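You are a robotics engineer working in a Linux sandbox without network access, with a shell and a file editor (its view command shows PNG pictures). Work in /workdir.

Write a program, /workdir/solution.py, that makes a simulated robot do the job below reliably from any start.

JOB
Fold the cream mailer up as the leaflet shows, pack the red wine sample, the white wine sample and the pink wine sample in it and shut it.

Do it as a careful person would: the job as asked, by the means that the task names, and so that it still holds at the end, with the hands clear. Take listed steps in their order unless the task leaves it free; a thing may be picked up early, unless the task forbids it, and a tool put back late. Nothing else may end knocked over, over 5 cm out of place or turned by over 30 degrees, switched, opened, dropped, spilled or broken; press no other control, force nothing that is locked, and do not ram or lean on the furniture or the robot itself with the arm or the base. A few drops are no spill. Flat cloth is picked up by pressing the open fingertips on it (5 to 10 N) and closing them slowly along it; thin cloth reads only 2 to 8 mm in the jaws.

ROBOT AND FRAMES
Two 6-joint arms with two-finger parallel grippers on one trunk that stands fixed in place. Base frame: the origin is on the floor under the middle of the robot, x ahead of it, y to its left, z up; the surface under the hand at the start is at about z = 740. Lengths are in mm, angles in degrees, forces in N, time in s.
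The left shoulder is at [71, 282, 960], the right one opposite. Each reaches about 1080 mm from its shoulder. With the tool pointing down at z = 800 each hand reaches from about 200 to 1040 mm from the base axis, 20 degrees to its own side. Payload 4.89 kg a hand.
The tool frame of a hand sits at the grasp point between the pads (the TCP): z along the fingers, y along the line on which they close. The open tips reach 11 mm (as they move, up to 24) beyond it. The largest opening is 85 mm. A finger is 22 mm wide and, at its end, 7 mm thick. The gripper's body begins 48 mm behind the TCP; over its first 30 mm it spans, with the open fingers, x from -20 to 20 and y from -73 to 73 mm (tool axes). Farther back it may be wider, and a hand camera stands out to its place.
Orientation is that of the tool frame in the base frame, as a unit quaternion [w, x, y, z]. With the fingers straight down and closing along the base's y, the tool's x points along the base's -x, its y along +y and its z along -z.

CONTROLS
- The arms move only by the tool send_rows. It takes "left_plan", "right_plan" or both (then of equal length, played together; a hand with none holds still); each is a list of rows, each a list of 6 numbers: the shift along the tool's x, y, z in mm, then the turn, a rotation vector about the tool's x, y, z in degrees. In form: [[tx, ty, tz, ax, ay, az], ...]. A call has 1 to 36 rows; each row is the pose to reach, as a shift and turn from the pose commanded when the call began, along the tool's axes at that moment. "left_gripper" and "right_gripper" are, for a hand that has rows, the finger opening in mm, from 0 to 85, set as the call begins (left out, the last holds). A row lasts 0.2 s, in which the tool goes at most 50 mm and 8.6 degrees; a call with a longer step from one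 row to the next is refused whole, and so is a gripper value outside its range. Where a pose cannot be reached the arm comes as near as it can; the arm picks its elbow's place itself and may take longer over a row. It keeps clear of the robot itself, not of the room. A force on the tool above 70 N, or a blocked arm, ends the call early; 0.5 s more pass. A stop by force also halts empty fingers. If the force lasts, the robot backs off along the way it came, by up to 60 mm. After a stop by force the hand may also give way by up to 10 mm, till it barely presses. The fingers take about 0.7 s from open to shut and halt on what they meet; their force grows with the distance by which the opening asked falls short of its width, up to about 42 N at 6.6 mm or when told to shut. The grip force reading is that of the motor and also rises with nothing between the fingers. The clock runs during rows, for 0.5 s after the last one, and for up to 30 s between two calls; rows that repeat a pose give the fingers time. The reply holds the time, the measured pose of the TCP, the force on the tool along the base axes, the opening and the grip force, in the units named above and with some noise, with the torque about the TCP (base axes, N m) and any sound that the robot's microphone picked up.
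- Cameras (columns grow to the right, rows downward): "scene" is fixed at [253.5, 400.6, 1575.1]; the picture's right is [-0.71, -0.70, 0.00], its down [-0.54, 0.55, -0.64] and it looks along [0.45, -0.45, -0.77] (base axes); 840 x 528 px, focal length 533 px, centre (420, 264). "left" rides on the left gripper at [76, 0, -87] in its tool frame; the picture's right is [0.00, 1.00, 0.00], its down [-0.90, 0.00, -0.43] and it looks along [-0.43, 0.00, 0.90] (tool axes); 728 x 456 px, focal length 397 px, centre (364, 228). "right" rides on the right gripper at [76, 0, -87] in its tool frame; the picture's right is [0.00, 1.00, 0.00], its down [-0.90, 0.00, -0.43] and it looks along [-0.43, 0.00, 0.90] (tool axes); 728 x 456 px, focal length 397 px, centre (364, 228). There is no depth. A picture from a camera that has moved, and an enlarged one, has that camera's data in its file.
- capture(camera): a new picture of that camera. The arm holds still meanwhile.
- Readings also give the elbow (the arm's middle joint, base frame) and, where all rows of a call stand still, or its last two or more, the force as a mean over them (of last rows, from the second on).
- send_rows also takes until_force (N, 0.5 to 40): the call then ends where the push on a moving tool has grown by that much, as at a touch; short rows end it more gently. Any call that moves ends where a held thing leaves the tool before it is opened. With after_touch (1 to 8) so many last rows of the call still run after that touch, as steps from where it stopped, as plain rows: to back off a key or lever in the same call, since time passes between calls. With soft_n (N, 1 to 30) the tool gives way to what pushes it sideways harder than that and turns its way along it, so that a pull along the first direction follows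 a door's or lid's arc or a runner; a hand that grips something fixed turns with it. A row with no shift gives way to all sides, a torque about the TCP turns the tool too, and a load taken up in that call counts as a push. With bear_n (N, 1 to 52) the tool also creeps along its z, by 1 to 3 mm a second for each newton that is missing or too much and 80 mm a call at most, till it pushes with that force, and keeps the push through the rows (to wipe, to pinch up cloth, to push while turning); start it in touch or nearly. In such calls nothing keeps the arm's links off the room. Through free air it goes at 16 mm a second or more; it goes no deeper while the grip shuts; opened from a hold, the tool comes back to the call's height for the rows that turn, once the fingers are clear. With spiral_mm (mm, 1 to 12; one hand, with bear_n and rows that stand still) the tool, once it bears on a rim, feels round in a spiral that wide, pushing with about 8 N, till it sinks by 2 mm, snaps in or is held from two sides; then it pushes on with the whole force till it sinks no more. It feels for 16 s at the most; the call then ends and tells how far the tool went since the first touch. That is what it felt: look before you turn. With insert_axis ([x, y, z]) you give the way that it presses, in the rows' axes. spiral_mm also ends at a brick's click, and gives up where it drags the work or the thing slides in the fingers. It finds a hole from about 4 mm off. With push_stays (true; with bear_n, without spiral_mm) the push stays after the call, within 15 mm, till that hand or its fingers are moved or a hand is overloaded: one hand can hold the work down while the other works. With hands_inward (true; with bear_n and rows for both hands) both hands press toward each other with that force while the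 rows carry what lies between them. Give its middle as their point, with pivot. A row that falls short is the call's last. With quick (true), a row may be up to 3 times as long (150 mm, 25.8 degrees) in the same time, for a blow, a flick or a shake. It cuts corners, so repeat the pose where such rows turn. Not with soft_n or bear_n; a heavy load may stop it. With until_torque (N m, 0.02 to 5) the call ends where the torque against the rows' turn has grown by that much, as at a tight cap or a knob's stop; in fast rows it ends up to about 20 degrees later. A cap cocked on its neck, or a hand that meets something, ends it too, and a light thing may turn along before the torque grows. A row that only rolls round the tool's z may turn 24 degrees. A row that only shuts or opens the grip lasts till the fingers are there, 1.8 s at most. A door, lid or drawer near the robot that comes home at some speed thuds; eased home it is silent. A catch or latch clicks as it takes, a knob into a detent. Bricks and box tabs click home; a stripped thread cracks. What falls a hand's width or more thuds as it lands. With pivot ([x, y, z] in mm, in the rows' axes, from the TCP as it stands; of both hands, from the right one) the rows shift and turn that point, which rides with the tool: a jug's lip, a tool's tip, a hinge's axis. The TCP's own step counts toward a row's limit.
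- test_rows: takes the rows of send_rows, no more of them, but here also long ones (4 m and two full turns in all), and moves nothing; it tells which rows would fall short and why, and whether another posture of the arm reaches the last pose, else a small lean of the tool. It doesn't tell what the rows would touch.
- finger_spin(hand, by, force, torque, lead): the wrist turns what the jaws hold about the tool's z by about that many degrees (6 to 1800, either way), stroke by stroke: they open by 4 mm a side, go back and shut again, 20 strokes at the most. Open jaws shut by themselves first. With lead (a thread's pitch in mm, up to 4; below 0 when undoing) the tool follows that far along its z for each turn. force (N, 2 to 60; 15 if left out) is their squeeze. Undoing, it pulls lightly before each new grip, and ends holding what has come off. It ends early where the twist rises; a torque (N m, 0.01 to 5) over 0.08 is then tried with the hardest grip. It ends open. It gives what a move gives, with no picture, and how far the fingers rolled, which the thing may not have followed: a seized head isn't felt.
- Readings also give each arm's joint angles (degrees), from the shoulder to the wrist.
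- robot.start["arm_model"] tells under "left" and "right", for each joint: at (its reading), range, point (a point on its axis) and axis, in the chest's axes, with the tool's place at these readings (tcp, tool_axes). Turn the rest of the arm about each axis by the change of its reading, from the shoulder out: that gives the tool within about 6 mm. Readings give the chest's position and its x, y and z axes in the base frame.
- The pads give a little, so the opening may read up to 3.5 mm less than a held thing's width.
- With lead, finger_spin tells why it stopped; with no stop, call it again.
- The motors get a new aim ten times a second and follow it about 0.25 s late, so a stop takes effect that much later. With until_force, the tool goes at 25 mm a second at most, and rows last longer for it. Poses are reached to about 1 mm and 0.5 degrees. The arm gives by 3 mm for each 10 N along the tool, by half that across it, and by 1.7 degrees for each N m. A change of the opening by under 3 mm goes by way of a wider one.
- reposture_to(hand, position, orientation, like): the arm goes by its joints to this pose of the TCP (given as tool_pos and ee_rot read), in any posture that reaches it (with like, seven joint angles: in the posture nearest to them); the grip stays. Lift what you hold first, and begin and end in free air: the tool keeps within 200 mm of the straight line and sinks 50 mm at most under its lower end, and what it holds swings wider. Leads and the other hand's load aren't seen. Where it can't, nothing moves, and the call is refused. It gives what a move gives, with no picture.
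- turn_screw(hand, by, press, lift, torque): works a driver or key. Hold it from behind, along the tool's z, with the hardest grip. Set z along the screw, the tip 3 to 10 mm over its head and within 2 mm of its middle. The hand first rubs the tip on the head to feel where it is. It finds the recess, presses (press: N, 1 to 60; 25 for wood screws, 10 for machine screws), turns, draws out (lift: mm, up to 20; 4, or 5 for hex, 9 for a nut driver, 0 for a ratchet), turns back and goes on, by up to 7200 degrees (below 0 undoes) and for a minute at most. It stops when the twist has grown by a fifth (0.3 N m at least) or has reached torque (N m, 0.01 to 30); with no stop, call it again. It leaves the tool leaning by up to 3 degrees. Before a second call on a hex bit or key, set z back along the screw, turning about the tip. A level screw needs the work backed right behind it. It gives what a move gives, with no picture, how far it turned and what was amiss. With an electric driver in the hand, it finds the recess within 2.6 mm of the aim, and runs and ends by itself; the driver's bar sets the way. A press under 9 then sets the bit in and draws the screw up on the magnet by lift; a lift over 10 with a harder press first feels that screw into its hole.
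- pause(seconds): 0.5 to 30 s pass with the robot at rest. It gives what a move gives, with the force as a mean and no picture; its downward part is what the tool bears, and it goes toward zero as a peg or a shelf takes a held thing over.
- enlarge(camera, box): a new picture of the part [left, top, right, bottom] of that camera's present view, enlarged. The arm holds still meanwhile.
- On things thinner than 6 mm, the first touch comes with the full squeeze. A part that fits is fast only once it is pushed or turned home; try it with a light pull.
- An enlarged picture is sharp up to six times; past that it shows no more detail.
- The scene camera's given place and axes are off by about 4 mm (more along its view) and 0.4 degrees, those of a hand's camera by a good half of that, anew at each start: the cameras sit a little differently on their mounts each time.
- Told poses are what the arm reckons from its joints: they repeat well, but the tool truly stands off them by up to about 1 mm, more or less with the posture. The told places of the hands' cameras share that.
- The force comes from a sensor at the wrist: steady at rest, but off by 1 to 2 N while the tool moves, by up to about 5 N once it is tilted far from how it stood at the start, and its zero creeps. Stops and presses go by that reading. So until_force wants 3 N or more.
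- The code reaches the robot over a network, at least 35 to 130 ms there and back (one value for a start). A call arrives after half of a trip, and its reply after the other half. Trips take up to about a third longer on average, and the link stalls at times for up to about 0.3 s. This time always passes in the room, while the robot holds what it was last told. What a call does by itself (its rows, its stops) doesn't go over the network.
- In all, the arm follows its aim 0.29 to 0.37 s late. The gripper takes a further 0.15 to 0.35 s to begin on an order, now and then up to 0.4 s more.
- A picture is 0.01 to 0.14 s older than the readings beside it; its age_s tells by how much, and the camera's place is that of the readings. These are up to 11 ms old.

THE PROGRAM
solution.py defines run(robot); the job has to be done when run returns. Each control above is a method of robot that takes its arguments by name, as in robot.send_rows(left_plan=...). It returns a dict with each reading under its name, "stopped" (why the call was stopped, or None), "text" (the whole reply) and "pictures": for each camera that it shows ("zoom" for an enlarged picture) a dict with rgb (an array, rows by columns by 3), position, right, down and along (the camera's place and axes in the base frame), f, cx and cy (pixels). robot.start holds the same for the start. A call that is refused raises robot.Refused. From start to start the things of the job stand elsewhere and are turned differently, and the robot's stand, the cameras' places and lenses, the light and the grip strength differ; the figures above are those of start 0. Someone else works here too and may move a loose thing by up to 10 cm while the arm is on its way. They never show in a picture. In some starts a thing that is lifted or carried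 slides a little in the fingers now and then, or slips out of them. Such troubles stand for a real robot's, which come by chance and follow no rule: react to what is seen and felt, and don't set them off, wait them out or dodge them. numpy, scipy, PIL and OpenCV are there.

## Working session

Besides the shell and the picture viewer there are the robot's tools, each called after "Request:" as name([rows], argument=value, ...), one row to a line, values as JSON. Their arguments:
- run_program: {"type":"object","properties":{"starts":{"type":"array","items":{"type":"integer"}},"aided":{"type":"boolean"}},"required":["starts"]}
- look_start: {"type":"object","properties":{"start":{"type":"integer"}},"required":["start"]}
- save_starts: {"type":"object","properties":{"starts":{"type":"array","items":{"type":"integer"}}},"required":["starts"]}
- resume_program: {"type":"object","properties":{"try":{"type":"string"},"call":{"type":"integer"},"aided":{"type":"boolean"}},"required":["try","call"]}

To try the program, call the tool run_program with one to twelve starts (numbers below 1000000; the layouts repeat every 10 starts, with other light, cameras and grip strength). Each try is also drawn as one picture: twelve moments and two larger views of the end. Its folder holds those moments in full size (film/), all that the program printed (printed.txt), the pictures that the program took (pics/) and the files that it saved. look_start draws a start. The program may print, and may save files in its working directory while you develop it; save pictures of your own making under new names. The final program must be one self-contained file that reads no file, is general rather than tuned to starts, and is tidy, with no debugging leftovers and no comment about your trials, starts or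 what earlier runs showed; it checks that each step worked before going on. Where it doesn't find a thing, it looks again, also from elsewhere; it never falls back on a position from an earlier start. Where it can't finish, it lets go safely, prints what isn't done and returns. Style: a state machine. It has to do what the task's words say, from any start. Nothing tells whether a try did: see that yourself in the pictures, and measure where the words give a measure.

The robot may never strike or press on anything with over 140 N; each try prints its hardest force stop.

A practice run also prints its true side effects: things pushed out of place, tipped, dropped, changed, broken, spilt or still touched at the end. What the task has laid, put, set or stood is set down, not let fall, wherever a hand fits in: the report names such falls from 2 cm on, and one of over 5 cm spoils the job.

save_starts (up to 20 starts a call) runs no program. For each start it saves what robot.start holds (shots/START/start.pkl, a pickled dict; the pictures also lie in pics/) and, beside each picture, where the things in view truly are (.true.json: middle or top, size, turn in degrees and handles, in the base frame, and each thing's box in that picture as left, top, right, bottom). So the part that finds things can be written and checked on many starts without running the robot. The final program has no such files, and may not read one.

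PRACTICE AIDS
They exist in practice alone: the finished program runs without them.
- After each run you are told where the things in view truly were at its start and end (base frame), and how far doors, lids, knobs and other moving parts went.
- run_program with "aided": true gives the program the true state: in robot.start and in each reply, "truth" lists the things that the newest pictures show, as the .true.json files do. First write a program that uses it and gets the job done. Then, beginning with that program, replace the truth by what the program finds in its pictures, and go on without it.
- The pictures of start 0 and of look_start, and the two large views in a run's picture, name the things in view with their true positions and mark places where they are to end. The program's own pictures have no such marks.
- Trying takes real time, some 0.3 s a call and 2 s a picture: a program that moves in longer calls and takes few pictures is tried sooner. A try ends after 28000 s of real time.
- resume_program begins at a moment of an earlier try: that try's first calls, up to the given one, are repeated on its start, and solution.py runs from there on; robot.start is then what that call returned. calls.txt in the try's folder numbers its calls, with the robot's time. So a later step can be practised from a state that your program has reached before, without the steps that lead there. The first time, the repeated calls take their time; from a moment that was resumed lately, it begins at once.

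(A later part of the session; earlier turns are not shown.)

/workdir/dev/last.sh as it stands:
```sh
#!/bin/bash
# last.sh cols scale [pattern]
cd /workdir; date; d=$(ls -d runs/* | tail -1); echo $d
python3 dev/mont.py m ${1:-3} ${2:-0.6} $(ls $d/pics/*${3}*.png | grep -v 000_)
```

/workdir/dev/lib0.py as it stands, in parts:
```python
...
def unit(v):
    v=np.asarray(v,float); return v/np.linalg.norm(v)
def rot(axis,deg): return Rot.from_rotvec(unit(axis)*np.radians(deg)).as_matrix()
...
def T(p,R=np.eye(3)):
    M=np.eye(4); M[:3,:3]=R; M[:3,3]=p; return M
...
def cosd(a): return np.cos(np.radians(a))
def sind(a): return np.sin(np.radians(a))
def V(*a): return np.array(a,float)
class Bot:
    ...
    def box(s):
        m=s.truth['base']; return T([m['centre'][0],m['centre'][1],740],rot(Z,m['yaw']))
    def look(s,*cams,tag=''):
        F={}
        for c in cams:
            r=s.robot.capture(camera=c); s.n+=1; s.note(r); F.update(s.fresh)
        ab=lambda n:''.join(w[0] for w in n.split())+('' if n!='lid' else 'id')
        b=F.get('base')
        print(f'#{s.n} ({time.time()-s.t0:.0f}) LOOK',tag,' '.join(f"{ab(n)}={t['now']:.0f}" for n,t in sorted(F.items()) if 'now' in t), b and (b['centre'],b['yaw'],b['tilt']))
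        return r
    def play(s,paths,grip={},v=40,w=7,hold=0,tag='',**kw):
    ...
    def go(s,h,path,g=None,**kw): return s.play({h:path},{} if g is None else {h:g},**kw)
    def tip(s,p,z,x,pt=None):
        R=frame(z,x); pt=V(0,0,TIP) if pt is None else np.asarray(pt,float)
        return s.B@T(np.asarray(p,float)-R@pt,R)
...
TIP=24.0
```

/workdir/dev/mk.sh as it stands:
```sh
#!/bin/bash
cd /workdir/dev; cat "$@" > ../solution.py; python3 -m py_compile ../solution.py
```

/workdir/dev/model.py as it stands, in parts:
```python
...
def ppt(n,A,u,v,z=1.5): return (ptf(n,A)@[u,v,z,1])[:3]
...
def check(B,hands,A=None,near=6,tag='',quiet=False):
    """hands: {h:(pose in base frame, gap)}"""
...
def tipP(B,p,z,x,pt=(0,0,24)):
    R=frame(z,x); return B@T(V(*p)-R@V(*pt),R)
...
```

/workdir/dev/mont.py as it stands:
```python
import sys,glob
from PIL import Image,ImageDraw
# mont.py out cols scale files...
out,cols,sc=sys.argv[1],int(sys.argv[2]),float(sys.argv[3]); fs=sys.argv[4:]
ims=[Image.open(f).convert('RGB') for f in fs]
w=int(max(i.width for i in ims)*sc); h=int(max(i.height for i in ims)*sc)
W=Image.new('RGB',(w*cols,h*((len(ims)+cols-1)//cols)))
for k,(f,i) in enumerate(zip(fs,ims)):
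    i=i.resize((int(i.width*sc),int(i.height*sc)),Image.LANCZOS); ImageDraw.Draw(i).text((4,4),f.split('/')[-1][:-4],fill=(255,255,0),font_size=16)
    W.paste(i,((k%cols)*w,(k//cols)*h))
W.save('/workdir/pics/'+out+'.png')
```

Request:
run_program(starts=[3], aided=true)

```text
start 3: the program ran to its end; ended at 17 s after 10 calls; force stops 0; side effects: club box is still touched; picture: runs/008_start3/film.png
truly, at the start (base frame, mm): cream mailer middle [714.0, 83.0, 741.0], turned -84.0 degrees; red wine sample middle [801.0, 374.0, 748.0], turned -155.0 degrees; cream mailer inside top [718.0, 84.0, 743.0], turned -84.0 degrees; white wine sample middle [1004.0, 289.0, 748.0], turned -152.0 degrees; pink wine sample middle [980.0, -104.0, 748.0], turned -32.0 degrees; cream mailer left front ear middle [611.0, 198.0, 741.0], turned to -0.0 degrees (shut 90.0, open 0.0); cream mailer left inner wall middle [691.0, 289.0, 741.0], turned to 0.0 degrees (shut 90.0, open 0.0); cream mailer left wall top middle [695.0, 254.0, 741.0], turned to 0.0 degrees (shut 90.0, open 0.0); cream mailer left outer wall middle [699.0, 218.0, 741.0], turned to -0.0 degrees (shut 90.0, open 0.0); cream mailer right front ear middle [639.0, -52.0, 741.0], turned to -0.0 degrees (shut 90.0, open 0.0); cream mailer right inner wall middle [737.0, -123.0, 741.0], turned to 0.0 degrees (shut 90.0, open 0.0); cream mailer right wall top middle [734.0, -88.0, 741.0], turned to 0.0 degrees (shut 90.0, open 0.0); cream mailer front wall middle [624.0, 73.0, 741.0], turned to 0.0 degrees (shut 90.0, open 0.0); cream mailer left back ear middle [789.0, 218.0, 741.0], turned to 0.0 degrees (shut 90.0, open 0.0); cream mailer right outer wall middle [730.0, -52.0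, 741.0], turned to -0.0 degrees (shut 90.0, open 0.0); cream mailer right back ear middle [818.0, -32.0, 741.0], turned to 0.0 degrees (shut 90.0, open 0.0)
truly, at the end (base frame, mm): cream mailer middle [716.0, 84.0, 741.0], turned -84.0 degrees; red wine sample middle [801.0, 374.0, 748.0], turned -155.0 degrees; cream mailer inside top [720.0, 84.0, 743.0], turned -84.0 degrees; white wine sample middle [1004.0, 289.0, 748.0], turned -152.0 degrees; pink wine sample middle [980.0, -104.0, 748.0], turned -32.0 degrees; cream mailer front wall middle [626.0, 74.0, 741.0], turned to 0.0 degrees (shut 90.0, open 0.0); cream mailer back wall middle [807.0, 93.0, 741.0], turned to 0.0 degrees (shut 90.0, open 0.0); cream mailer left front ear middle [614.0, 199.0, 742.0], turned to 0.0 degrees (shut 90.0, open 0.0); cream mailer right outer wall middle [731.0, -52.0, 742.0], turned to 0.3 degrees (shut 90.0, open 0.0); cream mailer right back ear middle [819.0, -32.0, 742.0], turned to 0.0 degrees (shut 90.0, open 0.0); cream mailer left outer wall middle [702.0, 219.0, 742.0], turned to 0.1 degrees (shut 90.0, open 0.0); cream mailer right front ear middle [641.0, -51.0, 742.0], turned to 0.0 degrees (shut 90.0, open 0.0); cream mailer left back ear middle [792.0, 219.0, 742.0], turned to 0.0 degrees (shut 90.0, open 0.0); cream mailer right wall top middle [735.0, -87.0, 742.0], turned to -0.0 degrees (shut 90.0, open 0.0); cream mailer lid middle [896.0, 103.0, 742.0], turned to -0.0 degrees (shut 90.0, open 0.0); cream mailer left wall top middle [698.0, 254.0, 742.0], turned to -0.0 degrees (shut 90.0, open 0.0)
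truly, parts that move: cream mailer left front ear turns from 90 (shut) to 0 (open) degrees: -0 at the start, -0 to -0 on the way, 0 at the end; cream mailer left inner wall turns from 90 (shut) to 0 (open) degrees: 0 at the start, 0 to 0 on the way, 0 at the end; cream mailer left wall top turns from 90 (shut) to 0 (open) degrees: 0 at the start, 0 to 0 on the way, -0 at the end; cream mailer left outer wall turns from 90 (shut) to 0 (open) degrees: -0 at the start, -0 to 0.1 on the way, 0.1 at the end; cream mailer right front ear turns from 90 (shut) to 0 (open) degrees: -0 at the start, -0 to -0 on the way, 0 at the end; cream mailer right inner wall turns from 90 (shut) to 0 (open) degrees: 0 at the start, 0 to 0 on the way, 0 at the end; cream mailer right wall top turns from 90 (shut) to 0 (open) degrees: 0 at the start, 0 to 0 on the way, -0 at the end; cream mailer front wall turns from 90 (shut) to 0 (open) degrees: 0 at the start, 0 to 4.2 on the way, 0 at the end
#1 t=2.7 (2)  | l tip[ -19.9 -149.4   79.8] F[-0.8 -0.1 -0.1] g0.0 e[ 0.1  0.7 -0.2] | r tip[-0.4  4.9 80.2] F[-0.3  0.2  0.5] g0.0 e[-0.5 -0.   0.2] 
#2 t=4.0 (4)  | l tip[ -20.4 -138.7   -0.2] F[-0.7  0.1  0.3] g0.0 e[-0.4  0.4 -0.2] | r tip[-0.6  4.8 12.4] F[-0.5  0.4  0.7] g0.0 e[-0.6 -0.2  0.4] 
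#3 t=6.0 (6)  | l tip[ -20.3 -138.8   -0.1] F[-0.6  0.2  0.1] g0.0 e[-0.3  0.3 -0.1] | r tip[-0.8  5.   6.1] F[-0.8  0.4  3.1] g0.0 e[0. 0. 0.] ['stopped in row 6 (right hand): the force on the tool changed']
#4 t=7.9 (10)  | l tip[ -20.3 -139.1    0.2] F[-0.8  0.2  0.4] g0.0 e[-0.3 -0.2  0.2] | r tip[-0.6  4.9  4.9] F[ 1.6 -7.1 22.1] g0.0 e[0. 0. 0.] 
#5 t=10.5 (15)  | l tip[ -20.1 -132.6    0.6] F[-0.2  0.   0.1] g0.0 e[0. 0. 0.] | r tip[-0.7  6.2  4.6] F[ 0.5 -3.  20.7] g0.0 e[-0.1  1.2 -0.3] ['stopped in row 10 (left hand): the force on the tool changed']
#6 t=11.8 (18)  | l tip[ -20.1 -132.3    0.5] F[-2.1 -4.4  0.7] g0.0 e[ 0.  -1.1 -0.1] | r tip[-0.7  6.2  4.6] F[ 0.6 -2.7 20.5] g0.0 e[-0.1  1.2 -0.3] 
#7 t=13.8 (22)  | l tip[ -20.2 -132.2    5. ] F[-1.  -5.8 -1.3] g0.0 e[-0.1 -1.9 -1.5] | r tip[-0.7  6.3  4.6] F[ 0.9 -1.  22.2] g0.0 e[-0.1  1.2 -0.3] 
#8 (23) LOOK 6 bw=0 fw=4 lbe=0 lfe=0 low=0 lwt=-0 lid=0 rbe=0 rfe=0 row=0 rwt=-0 ([716.0, 84.0, 741.0], -84.0, 0)
#9 t=16.5 (28)  | l tip[ -19.8 -126.6   20.9] F[-0.6 -0.1 -0.2] g0.0 e[ 0.3 -0.  -0.3] | r tip[-0.8  6.4  4.6] F[ 0.7 -0.5 22.3] g0.0 e[-0.2  1.3 -0.3] 
#10 (29) LOOK 20 bw=0 fw=0 lbe=0 lfe=0 low=0 lwt=-0 lid=-0 rbe=0 rfe=0 row=0 rwt=-0 ([716.0, 84.0, 741.0], -84.0, 0)
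```

```bash
cd /workdir; dev/last.sh 3 0.55; head -14 $(ls -d runs/* | tail -1)/printed.txt
```

```text
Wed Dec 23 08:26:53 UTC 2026
runs/008_start3
#1 t=2.7 (2)  | l tip[ -19.9 -149.4   79.8] F[-0.8 -0.1 -0.1] g0.0 e[ 0.1  0.7 -0.2] | r tip[-0.4  4.9 80.2] F[-0.3  0.2  0.5] g0.0 e[-0.5 -0.   0.2] 
#2 t=4.0 (4)  | l tip[ -20.4 -138.7   -0.2] F[-0.7  0.1  0.3] g0.0 e[-0.4  0.4 -0.2] | r tip[-0.6  4.8 12.4] F[-0.5  0.4  0.7] g0.0 e[-0.6 -0.2  0.4] 
#3 t=6.0 (6)  | l tip[ -20.3 -138.8   -0.1] F[-0.6  0.2  0.1] g0.0 e[-0.3  0.3 -0.1] | r tip[-0.8  5.   6.1] F[-0.8  0.4  3.1] g0.0 e[0. 0. 0.] ['stopped in row 6 (right hand): the force on the tool changed']
#4 t=7.9 (10)  | l tip[ -20.3 -139.1    0.2] F[-0.8  0.2  0.4] g0.0 e[-0.3 -0.2  0.2] | r tip[-0.6  4.9  4.9] F[ 1.6 -7.1 22.1] g0.0 e[0. 0. 0.] 
#5 t=10.5 (15)  | l tip[ -20.1 -132.6    0.6] F[-0.2  0.   0.1] g0.0 e[0. 0. 0.] | r tip[-0.7  6.2  4.6] F[ 0.5 -3.  20.7] g0.0 e[-0.1  1.2 -0.3] ['stopped in row 10 (left hand): the force on the tool changed']
#6 t=11.8 (18)  | l tip[ -20.1 -132.3    0.5] F[-2.1 -4.4  0.7] g0.0 e[ 0.  -1.1 -0.1] | r tip[-0.7  6.2  4.6] F[ 0.6 -2.7 20.5] g0.0 e[-0.1  1.2 -0.3] 
#7 t=13.8 (22)  | l tip[ -20.2 -132.2    5. ] F[-1.  -5.8 -1.3] g0.0 e[-0.1 -1.9 -1.5] | r tip[-0.7  6.3  4.6] F[ 0.9 -1.  22.2] g0.0 e[-0.1  1.2 -0.3] 
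#8 (23) LOOK 6 bw=0 fw=4 lbe=0 lfe=0 low=0 lwt=-0 lid=0 rbe=0 rfe=0 row=0 rwt=-0 ([716.0, 84.0, 741.0], -84.0, 0)
#9 t=16.5 (28)  | l tip[ -19.8 -126.6   20.9] F[-0.6 -0.1 -0.2] g0.0 e[ 0.3 -0.  -0.3] | r tip[-0.8  6.4  4.6] F[ 0.7 -0.5 22.3] g0.0 e[-0.2  1.3 -0.3] 
#10 (29) LOOK 20 bw=0 fw=0 lbe=0 lfe=0 low=0 lwt=-0 lid=-0 rbe=0 rfe=0 row=0 rwt=-0 ([716.0, 84.0, 741.0], -84.0, 0)
```

```bash
cd /workdir/dev; cat > e2.py <<'EOF'
def run(robot):
    b=Bot(robot); b.B=b.box()
    zr=unit([-.55,-.2,-1]); U=-25; H=V(0,5,0)
    zl=unit([0,.0,-1])
    b.play({'left':b.tip([U,-150,80],zl,-Y),'right':b.tip(H+[0,0,80],zr,-Y)},{'left':0,'right':0})
    b.play({'left':b.tip([U,-141,-8],zl,-Y),'right':b.tip(H+[0,0,12],zr,-Y)})
    b.go('right',b.tip(H-[0,0,10],zr,-Y),v=2,until_force=6)
    b.go('right',b.cmd['right'],hold=5,bear_n=22,push_stays=True,insert_axis=list(b.cmd['right'][:3,:3].T@-Z))
    L=65.2; v0=-123.7
    def at(th,out=0):
        z=unit([max(0,th-40)/300,max(0,th-20)/180,-1]); 
        if th<=30: return b.tip([U,v0+L*(1-cosd(th))+3.5*(1-th/30)-out,L*sind(th)-8],z,-Y,pt=[-11,0,TIP])
        r=L-min(12,(th-10)/3)
        return b.tip([U,-58.5-r*cosd(th)-1.5*sind(th)-out,r*sind(th)+1.5-1.5*cosd(th)-max(0,60-th)/5],z,-Y,pt=[-11,0,TIP])
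    b.go('left',at(0),v=3,hold=2)
    cur=0
    for th in (10,20,45,70,90,110,130):
        b.go('left',[at(t) for t in range(cur,th,3 if th<30 else 8)]+[at(th)],hold=3); b.look('left',tag=f'held {th}')
        if th<30: b.go('left',at(th,8),hold=2); cur=th
        else: b.go('left',[at(t) for t in range(th,20,-15)]+[at(20,8)],hold=2); cur=20
        b.look('left',tag='released')
        if th==10: b.go('left',at(0,5)); cur=0
        if th==20: b.go('left',at(0,5)); cur=0
    robot.pause(seconds=10); b.look('left','right')
EOF
./mk.sh lib0.py e2.py
```

```text
(no output)
```

Request:
run_program(starts=[3], aided=true)

```text
start 3: the program ran to its end; ended at 62 s after 38 calls; force stops 0; side effects: club box is still touched; picture: runs/009_start3/film.png
truly, at the start (base frame, mm): cream mailer middle [714.0, 83.0, 741.0], turned -84.0 degrees; red wine sample middle [801.0, 374.0, 748.0], turned -155.0 degrees; cream mailer inside top [718.0, 84.0, 743.0], turned -84.0 degrees; white wine sample middle [1004.0, 289.0, 748.0], turned -152.0 degrees; pink wine sample middle [980.0, -104.0, 748.0], turned -32.0 degrees; cream mailer left front ear middle [611.0, 198.0, 741.0], turned to -0.0 degrees (shut 90.0, open 0.0); cream mailer left inner wall middle [691.0, 289.0, 741.0], turned to 0.0 degrees (shut 90.0, open 0.0); cream mailer left wall top middle [695.0, 254.0, 741.0], turned to 0.0 degrees (shut 90.0, open 0.0); cream mailer left outer wall middle [699.0, 218.0, 741.0], turned to -0.0 degrees (shut 90.0, open 0.0); cream mailer right front ear middle [639.0, -52.0, 741.0], turned to -0.0 degrees (shut 90.0, open 0.0); cream mailer right inner wall middle [737.0, -123.0, 741.0], turned to 0.0 degrees (shut 90.0, open 0.0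); cream mailer right wall top middle [734.0, -88.0, 741.0], turned to 0.0 degrees (shut 90.0, open 0.0); cream mailer front wall middle [624.0, 73.0, 741.0], turned to 0.0 degrees (shut 90.0, open 0.0); cream mailer left back ear middle [789.0, 218.0, 741.0], turned to 0.0 degrees (shut 90.0, open 0.0); cream mailer right outer wall middle [730.0, -52.0, 741.0], turned to -0.0 degrees (shut 90.0, open 0.0); cream mailer right back ear middle [818.0, -32.0, 741.0], turned to 0.0 degrees (shut 90.0, open 0.0)
truly, at the end (base frame, mm): cream mailer middle [716.0, 84.0, 741.0], turned -84.0 degrees; red wine sample middle [801.0, 374.0, 748.0], turned -155.0 degrees; cream mailer inside top [720.0, 84.0, 743.0], turned -84.0 degrees; white wine sample middle [1004.0, 289.0, 748.0], turned -152.0 degrees; pink wine sample middle [980.0, -104.0, 748.0], turned -32.0 degrees; cream mailer front wall middle [626.0, 74.0, 742.0], turned to 0.2 degrees (shut 90.0, open 0.0); cream mailer back wall middle [807.0, 93.0, 741.0], turned to 0.0 degrees (shut 90.0, open 0.0); cream mailer left front ear middle [613.0, 199.0, 742.0], turned to 0.0 degrees (shut 90.0, open 0.0); cream mailer right outer wall middle [731.0, -52.0, 742.0], turned to 0.1 degrees (shut 90.0, open 0.0); cream mailer right back ear middle [819.0, -32.0, 742.0], turned to 0.0 degrees (shut 90.0, open 0.0); cream mailer left outer wall middle [702.0, 219.0, 741.0], turned to 0.0 degrees (shut 90.0, open 0.0); cream mailer right front ear middle [640.0, -51.0, 742.0], turned to 0.0 degrees (shut 90.0, open 0.0); cream mailer left back ear middle [792.0, 219.0, 742.0], turned to 0.0 degrees (shut 90.0, open 0.0); cream mailer right wall top middle [735.0, -87.0, 742.0], turned to -0.0 degrees (shut 90.0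, open 0.0); cream mailer lid middle [896.0, 103.0, 742.0], turned to -0.0 degrees (shut 90.0, open 0.0); cream mailer left wall top middle [698.0, 255.0, 742.0], turned to -0.0 degrees (shut 90.0, open 0.0)
truly, parts that move: cream mailer left front ear turns from 90 (shut) to 0 (open) degrees: -0 at the start, -0 to -0 on the way, 0 at the end; cream mailer left inner wall turns from 90 (shut) to 0 (open) degrees: 0 at the start, 0 to 0 on the way, 0 at the end; cream mailer left wall top turns from 90 (shut) to 0 (open) degrees: 0 at the start, 0 to 0 on the way, -0 at the end; cream mailer left outer wall turns from 90 (shut) to 0 (open) degrees: -0 at the start, -0 to -0 on the way, 0 at the end; cream mailer right front ear turns from 90 (shut) to 0 (open) degrees: -0 at the start, -0 to -0 on the way, 0 at the end; cream mailer right inner wall turns from 90 (shut) to 0 (open) degrees: 0 at the start, 0 to 0 on the way, 0 at the end; cream mailer right wall top turns from 90 (shut) to 0 (open) degrees: 0 at the start, 0 to 0 on the way, -0 at the end; cream mailer front wall turns from 90 (shut) to 0 (open) degrees: 0 at the start, 0 to 4.9 on the way, 0.2 at the end
0.0 e[ 0.4 -0.2  0.5] | r tip[-0.6  6.5  4.7] F[ 0.2 -1.7 21. ] g0.0 e[0.2 1.5 0. ] 
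#19 (49) LOOK released bw=0 fw=0 lbe=0 lfe=0 low=0 lwt=-0 lid=-0 rbe=0 rfe=0 row=0 rwt=-0 ([716.0, 84.0, 741.0], -84.0, 0)
#20 t=28.2 (54)  | l tip[-24.2 -89.2  48.6] F[-0.9 -0.9 -0.1] g0.0 e[ 0.4 -0.3  0.5] | r tip[-0.6  6.5  4.7] F[ 0.9 -1.5 21. ] g0.0 e[0.2 1.5 0. ] 
#21 (56) LOOK held 70 bw=0 fw=0 lbe=0 lfe=0 low=0 lwt=-0 lid=-0 rbe=0 rfe=0 row=0 rwt=-0 ([716.0, 84.0, 741.0], -84.0, 0)
#22 t=30.5 (60)  | l tip[ -24.3 -138.2   14.8] F[-0.7  0.3  0.4] g0.0 e[ 0.6 -0.5  0.5] | r tip[-0.6  6.5  4.7] F[ 0.6 -1.4 20.9] g0.0 e[0.2 1.5 0. ] 
#23 (61) LOOK released bw=0 fw=0 lbe=0 lfe=0 low=0 lwt=-0 lid=-0 rbe=0 rfe=0 row=0 rwt=-0 ([716.0, 84.0, 741.0], -84.0, 0)
#24 t=34.0 (66)  | l tip[-24.5 -70.7  51.8] F[-1.1 -0.6  0. ] g0.0 e[-0.2 -0.4  1. ] | r tip[-0.6  6.5  4.7] F[ 0.7 -1.4 21.2] g0.0 e[0.2 1.5 0. ] 
#25 (68) LOOK held 90 bw=0 fw=0 lbe=0 lfe=0 low=0 lwt=-0 lid=-0 rbe=0 rfe=0 row=0 rwt=-0 ([716.0, 84.0, 741.0], -84.0, 0)
#26 t=36.5 (72)  | l tip[ -24.9 -137.7   15.1] F[-0.2  0.1  0.4] g0.0 e[-0.  -0.   0.8] | r tip[-0.6  6.6  4.9] F[ 0.5 -1.7 21.3] g0.0 e[0.2 1.6 0.2] 
#27 (73) LOOK released bw=0 fw=0 lbe=0 lfe=0 low=0 lwt=-0 lid=-0 rbe=0 rfe=0 row=0 rwt=-0 ([716.0, 84.0, 741.0], -84.0, 0)
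#28 t=40.6 (79)  | l tip[-23.5 -51.4  47.6] F[-1.  -0.7 -0.3] g0.0 e[0.4 0.2 0.3] | r tip[-0.6  6.6  4.9] F[ 0.4 -1.6 21.2] g0.0 e[0.2 1.6 0.2] 
#29 (80) LOOK held 110 bw=0 fw=0 lbe=0 lfe=0 low=0 lwt=-0 lid=-0 rbe=0 rfe=0 row=0 rwt=-0 ([716.0, 84.0, 741.0], -84.0, 0)
#30 t=43.4 (84)  | l tip[ -24.6 -138.    15.2] F[-0.6  0.3  0.1] g0.0 e[ 0.4 -0.3  0.9] | r tip[-0.6  6.6  4.9] F[-0.1 -1.7 21.1] g0.0 e[0.2 1.6 0.2] 
#31 (86) LOOK released bw=0 fw=0 lbe=0 lfe=0 low=0 lwt=-0 lid=-0 rbe=0 rfe=0 row=0 rwt=-0 ([716.0, 84.0, 741.0], -84.0, 0)
#32 t=47.9 (93)  | l tip[-23.2 -35.5  38.4] F[-1.5 -1.   0.3] g0.0 e[ 0.1 -0.4  0.6] | r tip[-0.7  6.6  4.9] F[ 0.2 -1.2 20.7] g0.0 e[0.1 1.6 0.2] 
#33 (94) LOOK held 130 bw=0 fw=0 lbe=0 lfe=0 low=0 lwt=-0 lid=-0 rbe=0 rfe=0 row=0 rwt=-0 ([716.0, 84.0, 741.0], -84.0, 0)
#34 t=51.2 (99)  | l tip[ -24.7 -138.1   14.7] F[-0.3  0.   0.1] g0.0 e[ 0.2 -0.5  0.4] | r tip[-0.7  6.6  4.9] F[ 0.4 -1.1 20.7] g0.0 e[0.1 1.6 0.2] 
#35 (100) LOOK released bw=0 fw=0 lbe=0 lfe=0 low=0 lwt=-0 lid=-0 rbe=0 rfe=0 row=0 rwt=-0 ([716.0, 84.0, 741.0], -84.0, 0)
#37 (118) LOOK  bw=0 fw=0 lbe=0 lfe=0 low=0 lwt=-0 lid=-0 rbe=0 rfe=0 row=0 rwt=-0 ([716.0, 84.0, 741.0], -84.0, 0)
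```

```bash
cd /workdir; dev/last.sh 4 0.55; head -26 $(ls -d runs/* | tail -1)/printed.txt
```

```text
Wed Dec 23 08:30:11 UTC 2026
runs/009_start3
#1 t=2.6 (2)  | l tip[ -24.5 -149.4   79.9] F[-0.8 -0.2  0.4] g0.0 e[ 0.5  0.6 -0.1] | r tip[-0.5  4.6 80.1] F[-0.8  0.2  1.1] g0.0 e[-0.5 -0.4  0.1] 
#2 t=3.9 (3)  | l tip[ -25.  -140.7   -8.2] F[-0.7 -0.2  0.3] g0.0 e[-0.   0.4 -0.2] | r tip[-0.5  4.6 12.5] F[-0.6  0.4  0.9] g0.0 e[-0.5 -0.4  0.5] 
#3 t=5.9 (6)  | l tip[ -25.  -140.8   -7.9] F[-0.4 -0.1  0.4] g0.0 e[-0.   0.2  0.1] | r tip[-0.7  4.9  6.3] F[-0.8  0.6  3.1] g0.0 e[0. 0. 0.] ['stopped in row 7 (right hand): the force on the tool changed']
#4 t=7.8 (10)  | l tip[ -24.7 -141.2   -7.3] F[-0.4  0.1  0.6] g0.0 e[ 0.2 -0.2  0.7] | r tip[-0.8  4.8  4.8] F[ 1.1 -6.9 22.3] g0.0 e[0. 0. 0.] 
#5 t=9.8 (14)  | l tip[ -25.2 -132.7   -7.4] F[-1.  -4.5  1.1] g0.0 e[-0.2 -1.4  0.6] | r tip[-0.5  5.9  4.7] F[ 0.8 -3.3 21.2] g0.0 e[0.3 1.  0. ] 
#6 t=12.2 (19)  | l tip[ -24.4 -132.6    3.4] F[ 0.5 -3.7  0. ] g0.0 e[ 0.5 -1.1  0.1] | r tip[-0.5  6.2  4.7] F[ 0.2 -2.1 20.6] g0.0 e[0.2 1.3 0. ] 
#7 (21) LOOK held 10 bw=0 fw=5 lbe=0 lfe=0 low=0 lwt=-0 lid=-0 rbe=0 rfe=0 row=0 rwt=-0 ([716.0, 84.0, 741.0], -84.0, 0)
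#8 t=13.7 (23)  | l tip[ -25.1 -139.3    3.8] F[-0.4  0.3  0.1] g0.0 e[-0.2  0.1  0.5] | r tip[-0.5  6.3  4.7] F[ 0.3 -2.2 20.5] g0.0 e[0.2 1.4 0. ] 
#9 (24) LOOK released bw=0 fw=1 lbe=0 lfe=0 low=0 lwt=-0 lid=-0 rbe=0 rfe=0 row=0 rwt=-0 ([716.0, 84.0, 741.0], -84.0, 0)
#10 t=14.8 (26)  | l tip[ -24.7 -136.8   -7.2] F[-0.4  0.1  0.6] g0.0 e[ 0.3 -0.6  0.8] | r tip[-0.6  6.3  4.7] F[ 0.3 -2.3 21. ] g0.0 e[0.1 1.4 0. ] 
#11 t=17.8 (31)  | l tip[ -25.  -129.3   14.8] F[-0.5 -0.3  0.2] g0.0 e[-0.1  0.3  0.5] | r tip[-0.6  6.4  4.7] F[ 0.3 -1.9 20.7] g0.0 e[0.1 1.4 0. ] 
#12 (33) LOOK held 20 bw=0 fw=0 lbe=0 lfe=0 low=0 lwt=-0 lid=-0 rbe=0 rfe=0 row=0 rwt=-0 ([716.0, 84.0, 741.0], -84.0, 0)
#13 t=19.3 (35)  | l tip[ -24.7 -137.5   14.6] F[-0.3  0.   0.2] g0.0 e[0.3 0.1 0.3] | r tip[-0.6  6.4  4.7] F[ 0.2 -2.4 20.5] g0.0 e[0.1 1.4 0. ] 
#14 (36) LOOK released bw=0 fw=0 lbe=0 lfe=0 low=0 lwt=-0 lid=-0 rbe=0 rfe=0 row=0 rwt=-0 ([716.0, 84.0, 741.0], -84.0, 0)
#15 t=20.4 (38)  | l tip[ -24.9 -136.6   -7.6] F[-0.4  0.   0.4] g0.0 e[ 0.1 -0.3  0.4] | r tip[-0.6  6.5  4.7] F[ 0.5 -2.3 21.1] g0.0 e[0.2 1.5 0. ] 
#16 t=23.2 (43)  | l tip[ -24.8 -108.7   34.2] F[-0.6 -0.1  0. ] g0.0 e[ 0.1 -0.4  0.5] | r tip[-0.6  6.5  4.7] F[ 0.3 -1.7 21.1] g0.0 e[0.2 1.5 0. ] 
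#17 (44) LOOK held 45 bw=0 fw=0 lbe=0 lfe=0 low=0 lwt=-0 lid=-0 rbe=0 rfe=0 row=0 rwt=-0 ([716.0, 84.0, 741.0], -84.0, 0)
#18 t=25.1 (47)  | l tip[ -24.5 -137.8   14.8] F[-0.4  0.1  0.5] g0.0 e[ 0.4 -0.2  0.5] | r tip[-0.6  6.5  4.7] F[ 0.2 -1.7 21. ] g0.0 e[0.2 1.5 0. ] 
#19 (49) LOOK released bw=0 fw=0 lbe=0 lfe=0 low=0 lwt=-0 lid=-0 rbe=0 rfe=0 row=0 rwt=-0 ([716.0, 84.0, 741.0], -84.0, 0)
#20 t=28.2 (54)  | l tip[-24.2 -89.2  48.6] F[-0.9 -0.9 -0.1] g0.0 e[ 0.4 -0.3  0.5] | r tip[-0.6  6.5  4.7] F[ 0.9 -1.5 21. ] g0.0 e[0.2 1.5 0. ] 
#21 (56) LOOK held 70 bw=0 fw=0 lbe=0 lfe=0 low=0 lwt=-0 lid=-0 rbe=0 rfe=0 row=0 rwt=-0 ([716.0, 84.0, 741.0], -84.0, 0)
#22 t=30.5 (60)  | l tip[ -24.3 -138.2   14.8] F[-0.7  0.3  0.4] g0.0 e[ 0.6 -0.5  0.5] | r tip[-0.6  6.5  4.7] F[ 0.6 -1.4 20.9] g0.0 e[0.2 1.5 0. ] 
#23 (61) LOOK released bw=0 fw=0 lbe=0 lfe=0 low=0 lwt=-0 lid=-0 rbe=0 rfe=0 row=0 rwt=-0 ([716.0, 84.0, 741.0], -84.0, 0)
#24 t=34.0 (66)  | l tip[-24.5 -70.7  51.8] F[-1.1 -0.6  0. ] g0.0 e[-0.2 -0.4  1. ] | r tip[-0.6  6.5  4.7] F[ 0.7 -1.4 21.2] g0.0 e[0.2 1.5 0. ] 
#25 (68) LOOK held 90 bw=0 fw=0 lbe=0 lfe=0 low=0 lwt=-0 lid=-0 rbe=0 rfe=0 row=0 rwt=-0 ([716.0, 84.0, 741.0], -84.0, 0)
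#26 t=36.5 (72)  | l tip[ -24.9 -137.7   15.1] F[-0.2  0.1  0.4] g0.0 e[-0.  -0.   0.8] | r tip[-0.6  6.6  4.9] F[ 0.5 -1.7 21.3] g0.0 e[0.2 1.6 0.2] 
```

```bash
cd /workdir/dev; cat > t.py <<'EOF'
from model import *
B=T([714,83,740],rot(Z,-84)); U=-35
for th in (-8,0,20,45,90,110,130,150):
    A={'fw':max(th,0)}; p=ppt('fw',{'fw':th},U,-58.5-55,0); tl=np.interp(th,[0,45,90,150],[65,55,45,30])
    H={'left':(tipP(B,p,[0.15*(th>45),sind(tl),-cosd(tl)],Z,(11,0,24)),0),'right':(tipP(B,[10,15,8],[-.55,-.2,-1],-Y),0)}
    check(B,H,A,tag=str(th))
    H['left']=(tipP(B,p,[0.15*(th>45),sind(tl),-cosd(tl)],-Z,(-11,0,24)),0)
    check(B,H,A,tag=str(th))
EOF
python3 t.py
```

```text
-8 | l D433 q[ 32  65 116 240 124 162] ARMLOW -82 table:pad-27.7 fw:pad2.5 | r D709 q[ 18  59  60 114  60  -8] table:pad2.8 base:pad-0.1 | grips 126 arms 132
-8 | l D433 q[ 32  65 116 240 124 -18] ARMLOW -82 table:cam-54.8 fw:pad2.5 | r D709 q[ 18  59  60 114  60  -8] table:pad2.8 base:pad-0.1 | grips 124 arms 132
0 | l D429 q[ 32  64 117 240 124 162] ARMLOW -74 table:pad-20.0 fw:pad-1.3 | r D709 q[ 18  59  60 114  60  -8] table:pad2.8 base:pad-0.1 | grips 125 arms 133
0 | l D429 q[ 32  64 117 240 124 -18] ARMLOW -74 table:cam-47.2 fw:pad-1.3 | r D709 q[ 18  59  60 114  60  -8] table:pad2.8 base:pad-0.1 | grips 124 arms 133
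20 | l D411 q[ 31  57 120 232 122 160] ARMLOW -30 table:pad-0.4 fw:pad-1.2 | r D709 q[ 18  59  60 114  60  -8] table:pad2.8 base:pad-0.1 | grips 122 arms 151
20 | l D411 q[ 31  57 120 232 122 -20] ARMLOW -30 table:cam-17.3 fw:pad-1.2 | r D709 q[ 18  59  60 114  60  -8] table:pad2.8 base:pad-0.1 | grips 121 arms 151
45 | l D402 q[ 29  50 121 220 118 158] ARMLOW 22 fw:pad0.1 | r D709 q[ 18  59  60 114  60  -8] table:pad2.8 base:pad-0.1 | grips 108 arms 160
45 | l D402 q[ 29  50 121 220 118 -22] ARMLOW 22 fw:pad0.1 | r D709 q[ 18  59  60 114  60  -8] table:pad2.8 base:pad-0.1 | grips 110 arms 160
90 | l D402 q[ 20  41 121 207 100 170] fw:pad-1.3 | r D709 q[ 18  59  60 114  60  -8] table:pad2.8 base:pad-0.1 | grips 77 arms 128
90 | l D402 q[ 20  41 121 207 100 -10] fw:pad-1.3 | r D709 q[ 18  59  60 114  60  -8] table:pad2.8 base:pad-0.1 | grips 77 arms 130
110 | l D422 q[ 18  40 118 198  97 171] fw:pad-1.4 | r D709 q[ 18  59  60 114  60  -8] table:pad2.8 base:pad-0.1 | grips 62 arms 105
110 | l D422 q[ 18  40 118 198  97  -9] fw:pad-1.3 | r D709 q[ 18  59  60 114  60  -8] table:pad2.8 base:pad-0.1 | grips 62 arms 113
130 | l D444 q[ 17  40 114 190  95 173] fw:pad-1.3 | r D709 q[ 18  59  60 114  60  -8] table:pad2.8 base:pad-0.1 | grips 48 arms 85
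130 | l D444 q[ 17  40 114 190  95  -7] fw:pad-1.3 | r D709 q[ 18  59  60 114  60  -8] table:pad2.8 base:pad-0.1 | grips 48 arms 97
150 | l UNREACH D465 q[ 15  40 111 182  92 176] fw:pad-1.4 | r D709 q[ 18  59  60 114  60  -8] table:pad2.8 base:pad-0.1 | grips 41 arms 68
150 | l D465 q[ 15  40 111 182  92  -4] fw:pad-1.4 | r D709 q[ 18  59  60 114  60  -8] table:pad2.8 base:pad-0.1 | grips 40 arms 85
```

```bash
cd /workdir/dev; cat > e2.py <<'EOF'
def run(robot):
    b=Bot(robot); b.B=b.box()
    zr=unit([-.55,-.2,-1]); U=-35; H=V(10,15,0)
    def at(th,r=55):
        tl=np.interp(th,[0,45,90,150],[65,55,45,30])
        return b.tip([U,-58.5-r*cosd(th)-1.5*sind(th),r*sind(th)+1.5-1.5*cosd(th)],[0.15*np.clip((th-30)/40,0,1),sind(tl),-cosd(tl)],-Z,pt=[-11,0,TIP])
    b.play({'left':T([-40,0,60])@at(-8),'right':b.tip(H+[0,0,80],zr,-Y)},{'left':0,'right':0})
    b.play({'left':[T([-40,0,0])@at(-8),at(-8)],'right':b.tip(H+[0,0,12],zr,-Y)})
    b.go('right',b.tip(H-[0,0,10],zr,-Y),v=2,until_force=6)
    b.go('right',b.cmd['right'],hold=5,bear_n=22,push_stays=True,insert_axis=list(b.cmd['right'][:3,:3].T@-Z))
    cur=-8
    for th in (15,30,60,90,110,130,150):
        b.go('left',[at(t) for t in range(cur,th,12)]+[at(th)],hold=3); b.look('scene','right',tag=f'held {th}')
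        cur=max(-8,th-75)
        b.go('left',[at(t) for t in range(th,cur,-15)]+[at(cur)],hold=1)
        b.look('right',tag=f'released to {cur}')
    b.go('left',[at(t) for t in range(cur,20,-15)],hold=1)
    b.look('right')
    robot.pause(seconds=10); b.look('left','right')
EOF
./mk.sh lib0.py e2.py
```

```text
(no output)
```

Request:
run_program(starts=[3], aided=true)

```text
start 3: the program ran to its end; ended at 59 s after 44 calls; force stops 0; side effects: club box is still touched; picture: runs/010_start3/film.png
truly, at the start (base frame, mm): cream mailer middle [714.0, 83.0, 741.0], turned -84.0 degrees; red wine sample middle [801.0, 374.0, 748.0], turned -155.0 degrees; cream mailer inside top [718.0, 84.0, 743.0], turned -84.0 degrees; white wine sample middle [1004.0, 289.0, 748.0], turned -152.0 degrees; pink wine sample middle [980.0, -104.0, 748.0], turned -32.0 degrees; cream mailer left front ear middle [611.0, 198.0, 741.0], turned to -0.0 degrees (shut 90.0, open 0.0); cream mailer left inner wall middle [691.0, 289.0, 741.0], turned to 0.0 degrees (shut 90.0, open 0.0); cream mailer left wall top middle [695.0, 254.0, 741.0], turned to 0.0 degrees (shut 90.0, open 0.0); cream mailer left outer wall middle [699.0, 218.0, 741.0], turned to -0.0 degrees (shut 90.0, open 0.0); cream mailer right front ear middle [639.0, -52.0, 741.0], turned to -0.0 degrees (shut 90.0, open 0.0); cream mailer right inner wall middle [737.0, -123.0, 741.0], turned to 0.0 degrees (shut 90.0, open 0.0); cream mailer right wall top middle [734.0, -88.0, 741.0], turned to 0.0 degrees (shut 90.0, open 0.0); cream mailer front wall middle [624.0, 73.0, 741.0], turned to 0.0 degrees (shut 90.0, open 0.0); cream mailer left back ear middle [789.0, 218.0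, 741.0], turned to 0.0 degrees (shut 90.0, open 0.0); cream mailer right outer wall middle [730.0, -52.0, 741.0], turned to -0.0 degrees (shut 90.0, open 0.0); cream mailer right back ear middle [818.0, -32.0, 741.0], turned to 0.0 degrees (shut 90.0, open 0.0)
truly, at the end (base frame, mm): cream mailer middle [718.0, 85.0, 741.0], turned -85.0 degrees; red wine sample middle [801.0, 374.0, 748.0], turned -155.0 degrees; cream mailer inside top [722.0, 85.0, 743.0], turned -85.0 degrees; white wine sample middle [1004.0, 289.0, 748.0], turned -152.0 degrees; pink wine sample middle [980.0, -104.0, 748.0], turned -32.0 degrees; cream mailer front wall middle [652.0, 79.0, 773.0], turned to 76.7 degrees (shut 90.0, open 0.0); cream mailer back wall middle [809.0, 93.0, 741.0], turned to 0.0 degrees (shut 90.0, open 0.0); cream mailer left front ear middle [640.0, 204.0, 772.0], turned to -2.8 degrees (shut 90.0, open 0.0); cream mailer right outer wall middle [730.0, -51.0, 742.0], turned to 0.7 degrees (shut 90.0, open 0.0); cream mailer right back ear middle [819.0, -33.0, 742.0], turned to 0.0 degrees (shut 90.0, open 0.0); cream mailer right front ear middle [663.0, -47.0, 772.0], turned to -2.8 degrees (shut 90.0, open 0.0); cream mailer right wall top middle [734.0, -86.0, 742.0], turned to -0.0 degrees (shut 90.0, open 0.0); cream mailer left outer wall middle [705.0, 220.0, 742.0], turned to 0.2 degrees (shut 90.0, open 0.0); cream mailer lid middle [898.0, 101.0, 742.0], turned to -0.0 degrees (shut 90.0, open 0.0); cream mailer left back ear middle [796.0, 218.0, 742.0], turned to 0.1 degrees (shut 90.0, open 0.0); cream mailer right inner wall middle [737.0, -122.0, 743.0], turned to -0.0 degrees (shut 90.0, open 0.0)
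truly, parts that move: cream mailer left front ear turns from 90 (shut) to 0 (open) degrees: -0 at the start, -16.5 to -0 on the way, -2.8 at the end; cream mailer left inner wall turns from 90 (shut) to 0 (open) degrees: 0 at the start, 0 to 0 on the way, 0 at the end; cream mailer left wall top turns from 90 (shut) to 0 (open) degrees: 0 at the start, -0.1 to 0 on the way, -0.1 at the end; cream mailer left outer wall turns from 90 (shut) to 0 (open) degrees: -0 at the start, -0 to 0.3 on the way, 0.2 at the end; cream mailer right front ear turns from 90 (shut) to 0 (open) degrees: -0 at the start, -16.5 to -0 on the way, -2.8 at the end; cream mailer right inner wall turns from 90 (shut) to 0 (open) degrees: 0 at the start, 0 to 0 on the way, -0 at the end; cream mailer right wall top turns from 90 (shut) to 0 (open) degrees: 0 at the start, 0 to 0 on the way, -0 at the end; cream mailer front wall turns from 90 (shut) to 0 (open) degrees: 0 at the start, 0 to 142.7 on the way, 76.7 at the end
0.0 e[-0.6  2.3 -0.1] 
#22 (53) LOOK held 90 bw=0 fw=85 lbe=0 lfe=-0 low=0 lwt=-0 lid=0 rbe=0 rfe=0 row=0 rwt=-0 ([717.0, 84.0, 741.0], -84.0, 0)
#23 t=28.1 (57)  | l tip[ -35.1 -117.6    5.5] F[-0.9 -0.8 -1.6] g0.0 e[-0.1 -0.3  0.9] | r tip[ 9.1 17.4  4.7] F[ 0.4 -0.2 22.1] g0.0 e[-0.6  2.3 -0.1] 
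#24 (58) LOOK released to 15 bw=0 fw=43 lbe=0 lfe=-0 low=0 lid=0 rbe=0 rfe=0 riw=-0 row=0 rwt=-0 ([717.0, 84.0, 741.0], -84.0, 0)
#25 t=31.4 (64)  | l tip[-36.7 -50.8  47. ] F[ 0.3 -4.3 -0.5] g0.0 e[ 0.  -1.5  0.5] | r tip[ 9.1 17.4  4.7] F[ 0.4 -0.1 22.1] g0.0 e[-0.6  2.3 -0.1] 
#27 (67) LOOK held 110 bw=0 fw=105 lbe=0 lfe=-0 low=0 lwt=-0 lid=0 rbe=0 rfe=0 row=0 rwt=-0 ([717.0, 84.0, 741.0], -84.0, 0)
#28 t=34.7 (72)  | l tip[ -35.5 -110.    22.4] F[-0.5 -1.1 -1.2] g0.0 e[-0.4  0.4 -0.2] | r tip[ 9.2 17.5  4.7] F[ 0.2 -0.  22.4] g0.0 e[-0.6  2.4 -0.1] 
#29 (73) LOOK released to 35 bw=0 fw=54 lbe=0 lfe=-0 low=0 lid=0 rbe=0 rfe=0 riw=-0 row=0 rwt=-0 ([717.0, 84.0, 741.0], -84.0, 0)
#30 t=38.0 (78)  | l tip[-37.2 -33.7  37.9] F[-0.3 -4.7  0.1] g0.0 e[ 0.  -0.8 -0.2] | r tip[ 9.1 17.5  4.7] F[ 0.1  0.1 22. ] g0.0 e[-0.7  2.4 -0.1] 
#32 (81) LOOK held 130 bw=0 fw=127 lbe=0 lfe=-0 low=0 lwt=-0 lid=0 rbe=0 rfe=0 row=0 rwt=-0 ([717.0, 84.0, 741.0], -84.0, 0)
#33 t=40.5 (85)  | l tip[-36.4 -98.2  37.5] F[-0.8 -0.4 -1.2] g0.0 e[-0.6 -0.3  0.6] | r tip[ 9.1 17.5  4.7] F[ 0.2 -0.1 22.4] g0.0 e[-0.7  2.4 -0.1] 
#34 (86) LOOK released to 55 bw=0 fw=67 lbe=0 lfe=-0 low=0 lid=0 rbe=0 rfe=0 riw=-0 row=0 rwt=-0 ([717.0, 84.0, 741.0], -84.0, 0)
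#35 t=43.8 (91)  | l tip[-37.6 -22.2  28.5] F[ 0.3 -6.9  7.3] g0.0 e[-0.  -1.7  3.8] | r tip[ 9.3 17.8  4.7] F[-0.6  1.4 21. ] g0.0 e[-0.4  2.7 -0.1] 
#37 (94) LOOK held 150 bw=0 fw=143 lbe=0 lfe=-16 low=0 lwt=-0 lid=-0 rbe=0 rfe=-16 row=1 rwt=-0 ([718.0, 85.0, 741.0], -85.0, 0)
#38 t=46.2 (98)  | l tip[-36.3 -81.3  46.7] F[-1.3 -0.7 -0.9] g0.0 e[0.  0.  0.8] | r tip[ 9.3 17.8  4.6] F[-1.3  2.3 20.6] g0.0 e[-0.4  2.7 -0.2] 
#39 (99) LOOK released to 75 bw=0 fw=77 lbe=0 lfe=-3 low=0 lwt=-0 lid=-0 rbe=0 rfe=-3 row=1 rwt=-0 ([718.0, 85.0, 741.0], -85.0, 0)
#40 t=48.1 (101)  | l tip[ -35.  -112.4   18.7] F[-1.  -0.9 -1.4] g0.0 e[-0.1  0.2  0.3] | r tip[ 9.3 17.8  4.6] F[-1.2  2.2 21.3] g0.0 e[-0.4  2.7 -0.2] 
#41 (103) LOOK  bw=0 fw=77 lbe=0 lfe=-3 low=0 lid=-0 rbe=0 rfe=-3 riw=-0 row=1 rwt=-0 ([718.0, 85.0, 741.0], -85.0, 0)
#43 (119) LOOK  bw=0 fw=77 lbe=0 lfe=-3 low=0 lid=-0 rbe=0 rfe=-3 riw=-0 row=1 rwt=-0 ([718.0, 85.0, 741.0], -85.0, 0)
```

```bash
cd /workdir; dev/last.sh 4 0.55; head -20 $(ls -d runs/* | tail -1)/printed.txt
```

```text
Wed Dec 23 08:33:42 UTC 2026
runs/010_start3
#1 t=2.9 (3)  | l tip[ -39.1 -157.2   42.8] F[-0.7 -0.7 -1.2] g0.0 e[0.1 0.  0.5] | r tip[ 9.6 14.6 79.6] F[0.  0.2 1. ] g0.0 e[-0.4 -0.3 -0.4] 
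#2 t=4.2 (4)  | l tip[ -35.5 -117.4  -17.9] F[-0.7 -1.4 -1.6] g0.0 e[-0.4 -0.  -0.2] | r tip[ 9.6 14.9 11.8] F[-0.4 -0.1  0.4] g0.0 e[-0.5 -0.1 -0.2] 
#3 t=6.2 (7)  | l tip[ -35.3 -117.5  -17.5] F[-0.7 -1.2 -1.7] g0.0 e[-0.4 -0.1  0.1] | r tip[ 9.5 15.   6.2] F[-0.8  0.2  2.5] g0.0 e[0. 0. 0.] ['stopped in row 6 (right hand): the force on the tool changed']
#4 t=8.1 (11)  | l tip[ -35.2 -118.2  -17. ] F[-0.7 -1.  -1.5] g0.0 e[-0.2 -0.8  0.6] | r tip[ 9.8 14.9  4.9] F[ 0.5 -6.6 21.5] g0.0 e[0. 0. 0.] 
#5 t=10.1 (15)  | l tip[ -35.7 -117.6    4.7] F[-0.9 -1.2 -5.7] g0.0 e[-0.7 -0.4  0.1] | r tip[ 9.6 15.2  5.4] F[ 0.1 -5.7 22.2] g0.0 e[-0.1  0.3  0.5] 
#7 (17) LOOK held 15 bw=1 fw=14 lbe=0 lfe=0 low=0 lid=-0 rbe=0 rfe=0 riw=-0 row=0 rwt=-0 ([715.0, 83.0, 742.0], -84.0, 1)
#8 t=12.0 (20)  | l tip[ -35.  -117.9  -17.2] F[-0.9 -1.2 -1.4] g0.0 e[ 0.  -0.6  0.4] | r tip[ 9.6 15.4  4.9] F[-0.  -4.8 21. ] g0.0 e[-0.1  0.5  0. ] 
#9 (21) LOOK released to -8 bw=0 fw=1 lbe=0 lfe=0 low=0 lid=0 rbe=0 rfe=0 riw=-0 row=0 rwt=-0 ([715.0, 83.0, 741.0], -84.0, 0)
#10 t=14.6 (25)  | l tip[ -35.6 -113.5   17.9] F[-2.4 -3.  -5.8] g0.0 e[-0.6 -0.8 -0.4] | r tip[ 9.5 16.2  5.7] F[-0.1 -3.1 21.6] g0.0 e[-0.2  1.2  0.8] 
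#12 (28) LOOK held 30 bw=2 fw=25 lbe=0 lfe=0 low=0 lid=0 rbe=0 rfe=0 riw=-0 row=0 rwt=-0 ([716.0, 84.0, 743.0], -84.0, 2)
#13 t=16.6 (31)  | l tip[ -35.1 -117.8  -17.1] F[-0.7 -1.  -1.5] g0.0 e[-0.2 -0.3  0.6] | r tip[ 9.6 16.3  4.7] F[ 1.3 -3.8 22.6] g0.0 e[-0.2  1.3 -0.1] 
#14 (32) LOOK released to -8 bw=0 fw=9 lbe=0 lfe=0 low=0 lid=-0 rbe=0 rfe=0 riw=-0 row=0 rwt=-0 ([716.0, 84.0, 741.0], -84.0, 0)
#15 t=19.6 (38)  | l tip[-36.2 -95.5  39.5] F[ 0.  -3.4 -4.8] g0.0 e[-0.3 -1.3 -0. ] | r tip[ 9.2 17.2  4.7] F[ 0.5 -1.6 21.7] g0.0 e[-0.5  2.2 -0.1] 
#17 (40) LOOK held 60 bw=0 fw=56 lbe=0 lfe=0 low=0 lwt=-0 lid=0 rbe=0 rfe=0 row=0 rwt=-0 ([717.0, 84.0, 742.0], -84.0, 0)
#18 t=22.1 (43)  | l tip[ -35.6 -118.3  -17.3] F[-0.5 -1.2 -1.6] g0.0 e[-0.6 -0.9  0.3] | r tip[ 9.2 17.2  4.7] F[ 0.5 -1.  22.1] g0.0 e[-0.5  2.2 -0.1] 
#19 (44) LOOK released to -8 bw=0 fw=27 lbe=0 lfe=-0 low=0 lid=0 rbe=0 rfe=0 riw=-0 row=0 rwt=-0 ([717.0, 84.0, 741.0], -84.0, 0)
#20 t=25.6 (50)  | l tip[-36.4 -69.7  48.8] F[ 0.5 -4.8 -1.9] g0.0 e[ 0.1 -2.2  0.2] | r tip[ 9.1 17.4  4.7] F[ 0.2 -0.4 21.8] g0.0 e[-0.6  2.3 -0.1] 
#22 (53) LOOK held 90 bw=0 fw=85 lbe=0 lfe=-0 low=0 lwt=-0 lid=0 rbe=0 rfe=0 row=0 rwt=-0 ([717.0, 84.0, 741.0], -84.0, 0)
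#23 t=28.1 (57)  | l tip[ -35.1 -117.6    5.5] F[-0.9 -0.8 -1.6] g0.0 e[-0.1 -0.3  0.9] | r tip[ 9.1 17.4  4.7] F[ 0.4 -0.2 22.1] g0.0 e[-0.6  2.3 -0.1] 
#24 (58) LOOK released to 15 bw=0 fw=43 lbe=0 lfe=-0 low=0 lid=0 rbe=0 rfe=0 riw=-0 row=0 rwt=-0 ([717.0, 84.0, 741.0], -84.0, 0)
```

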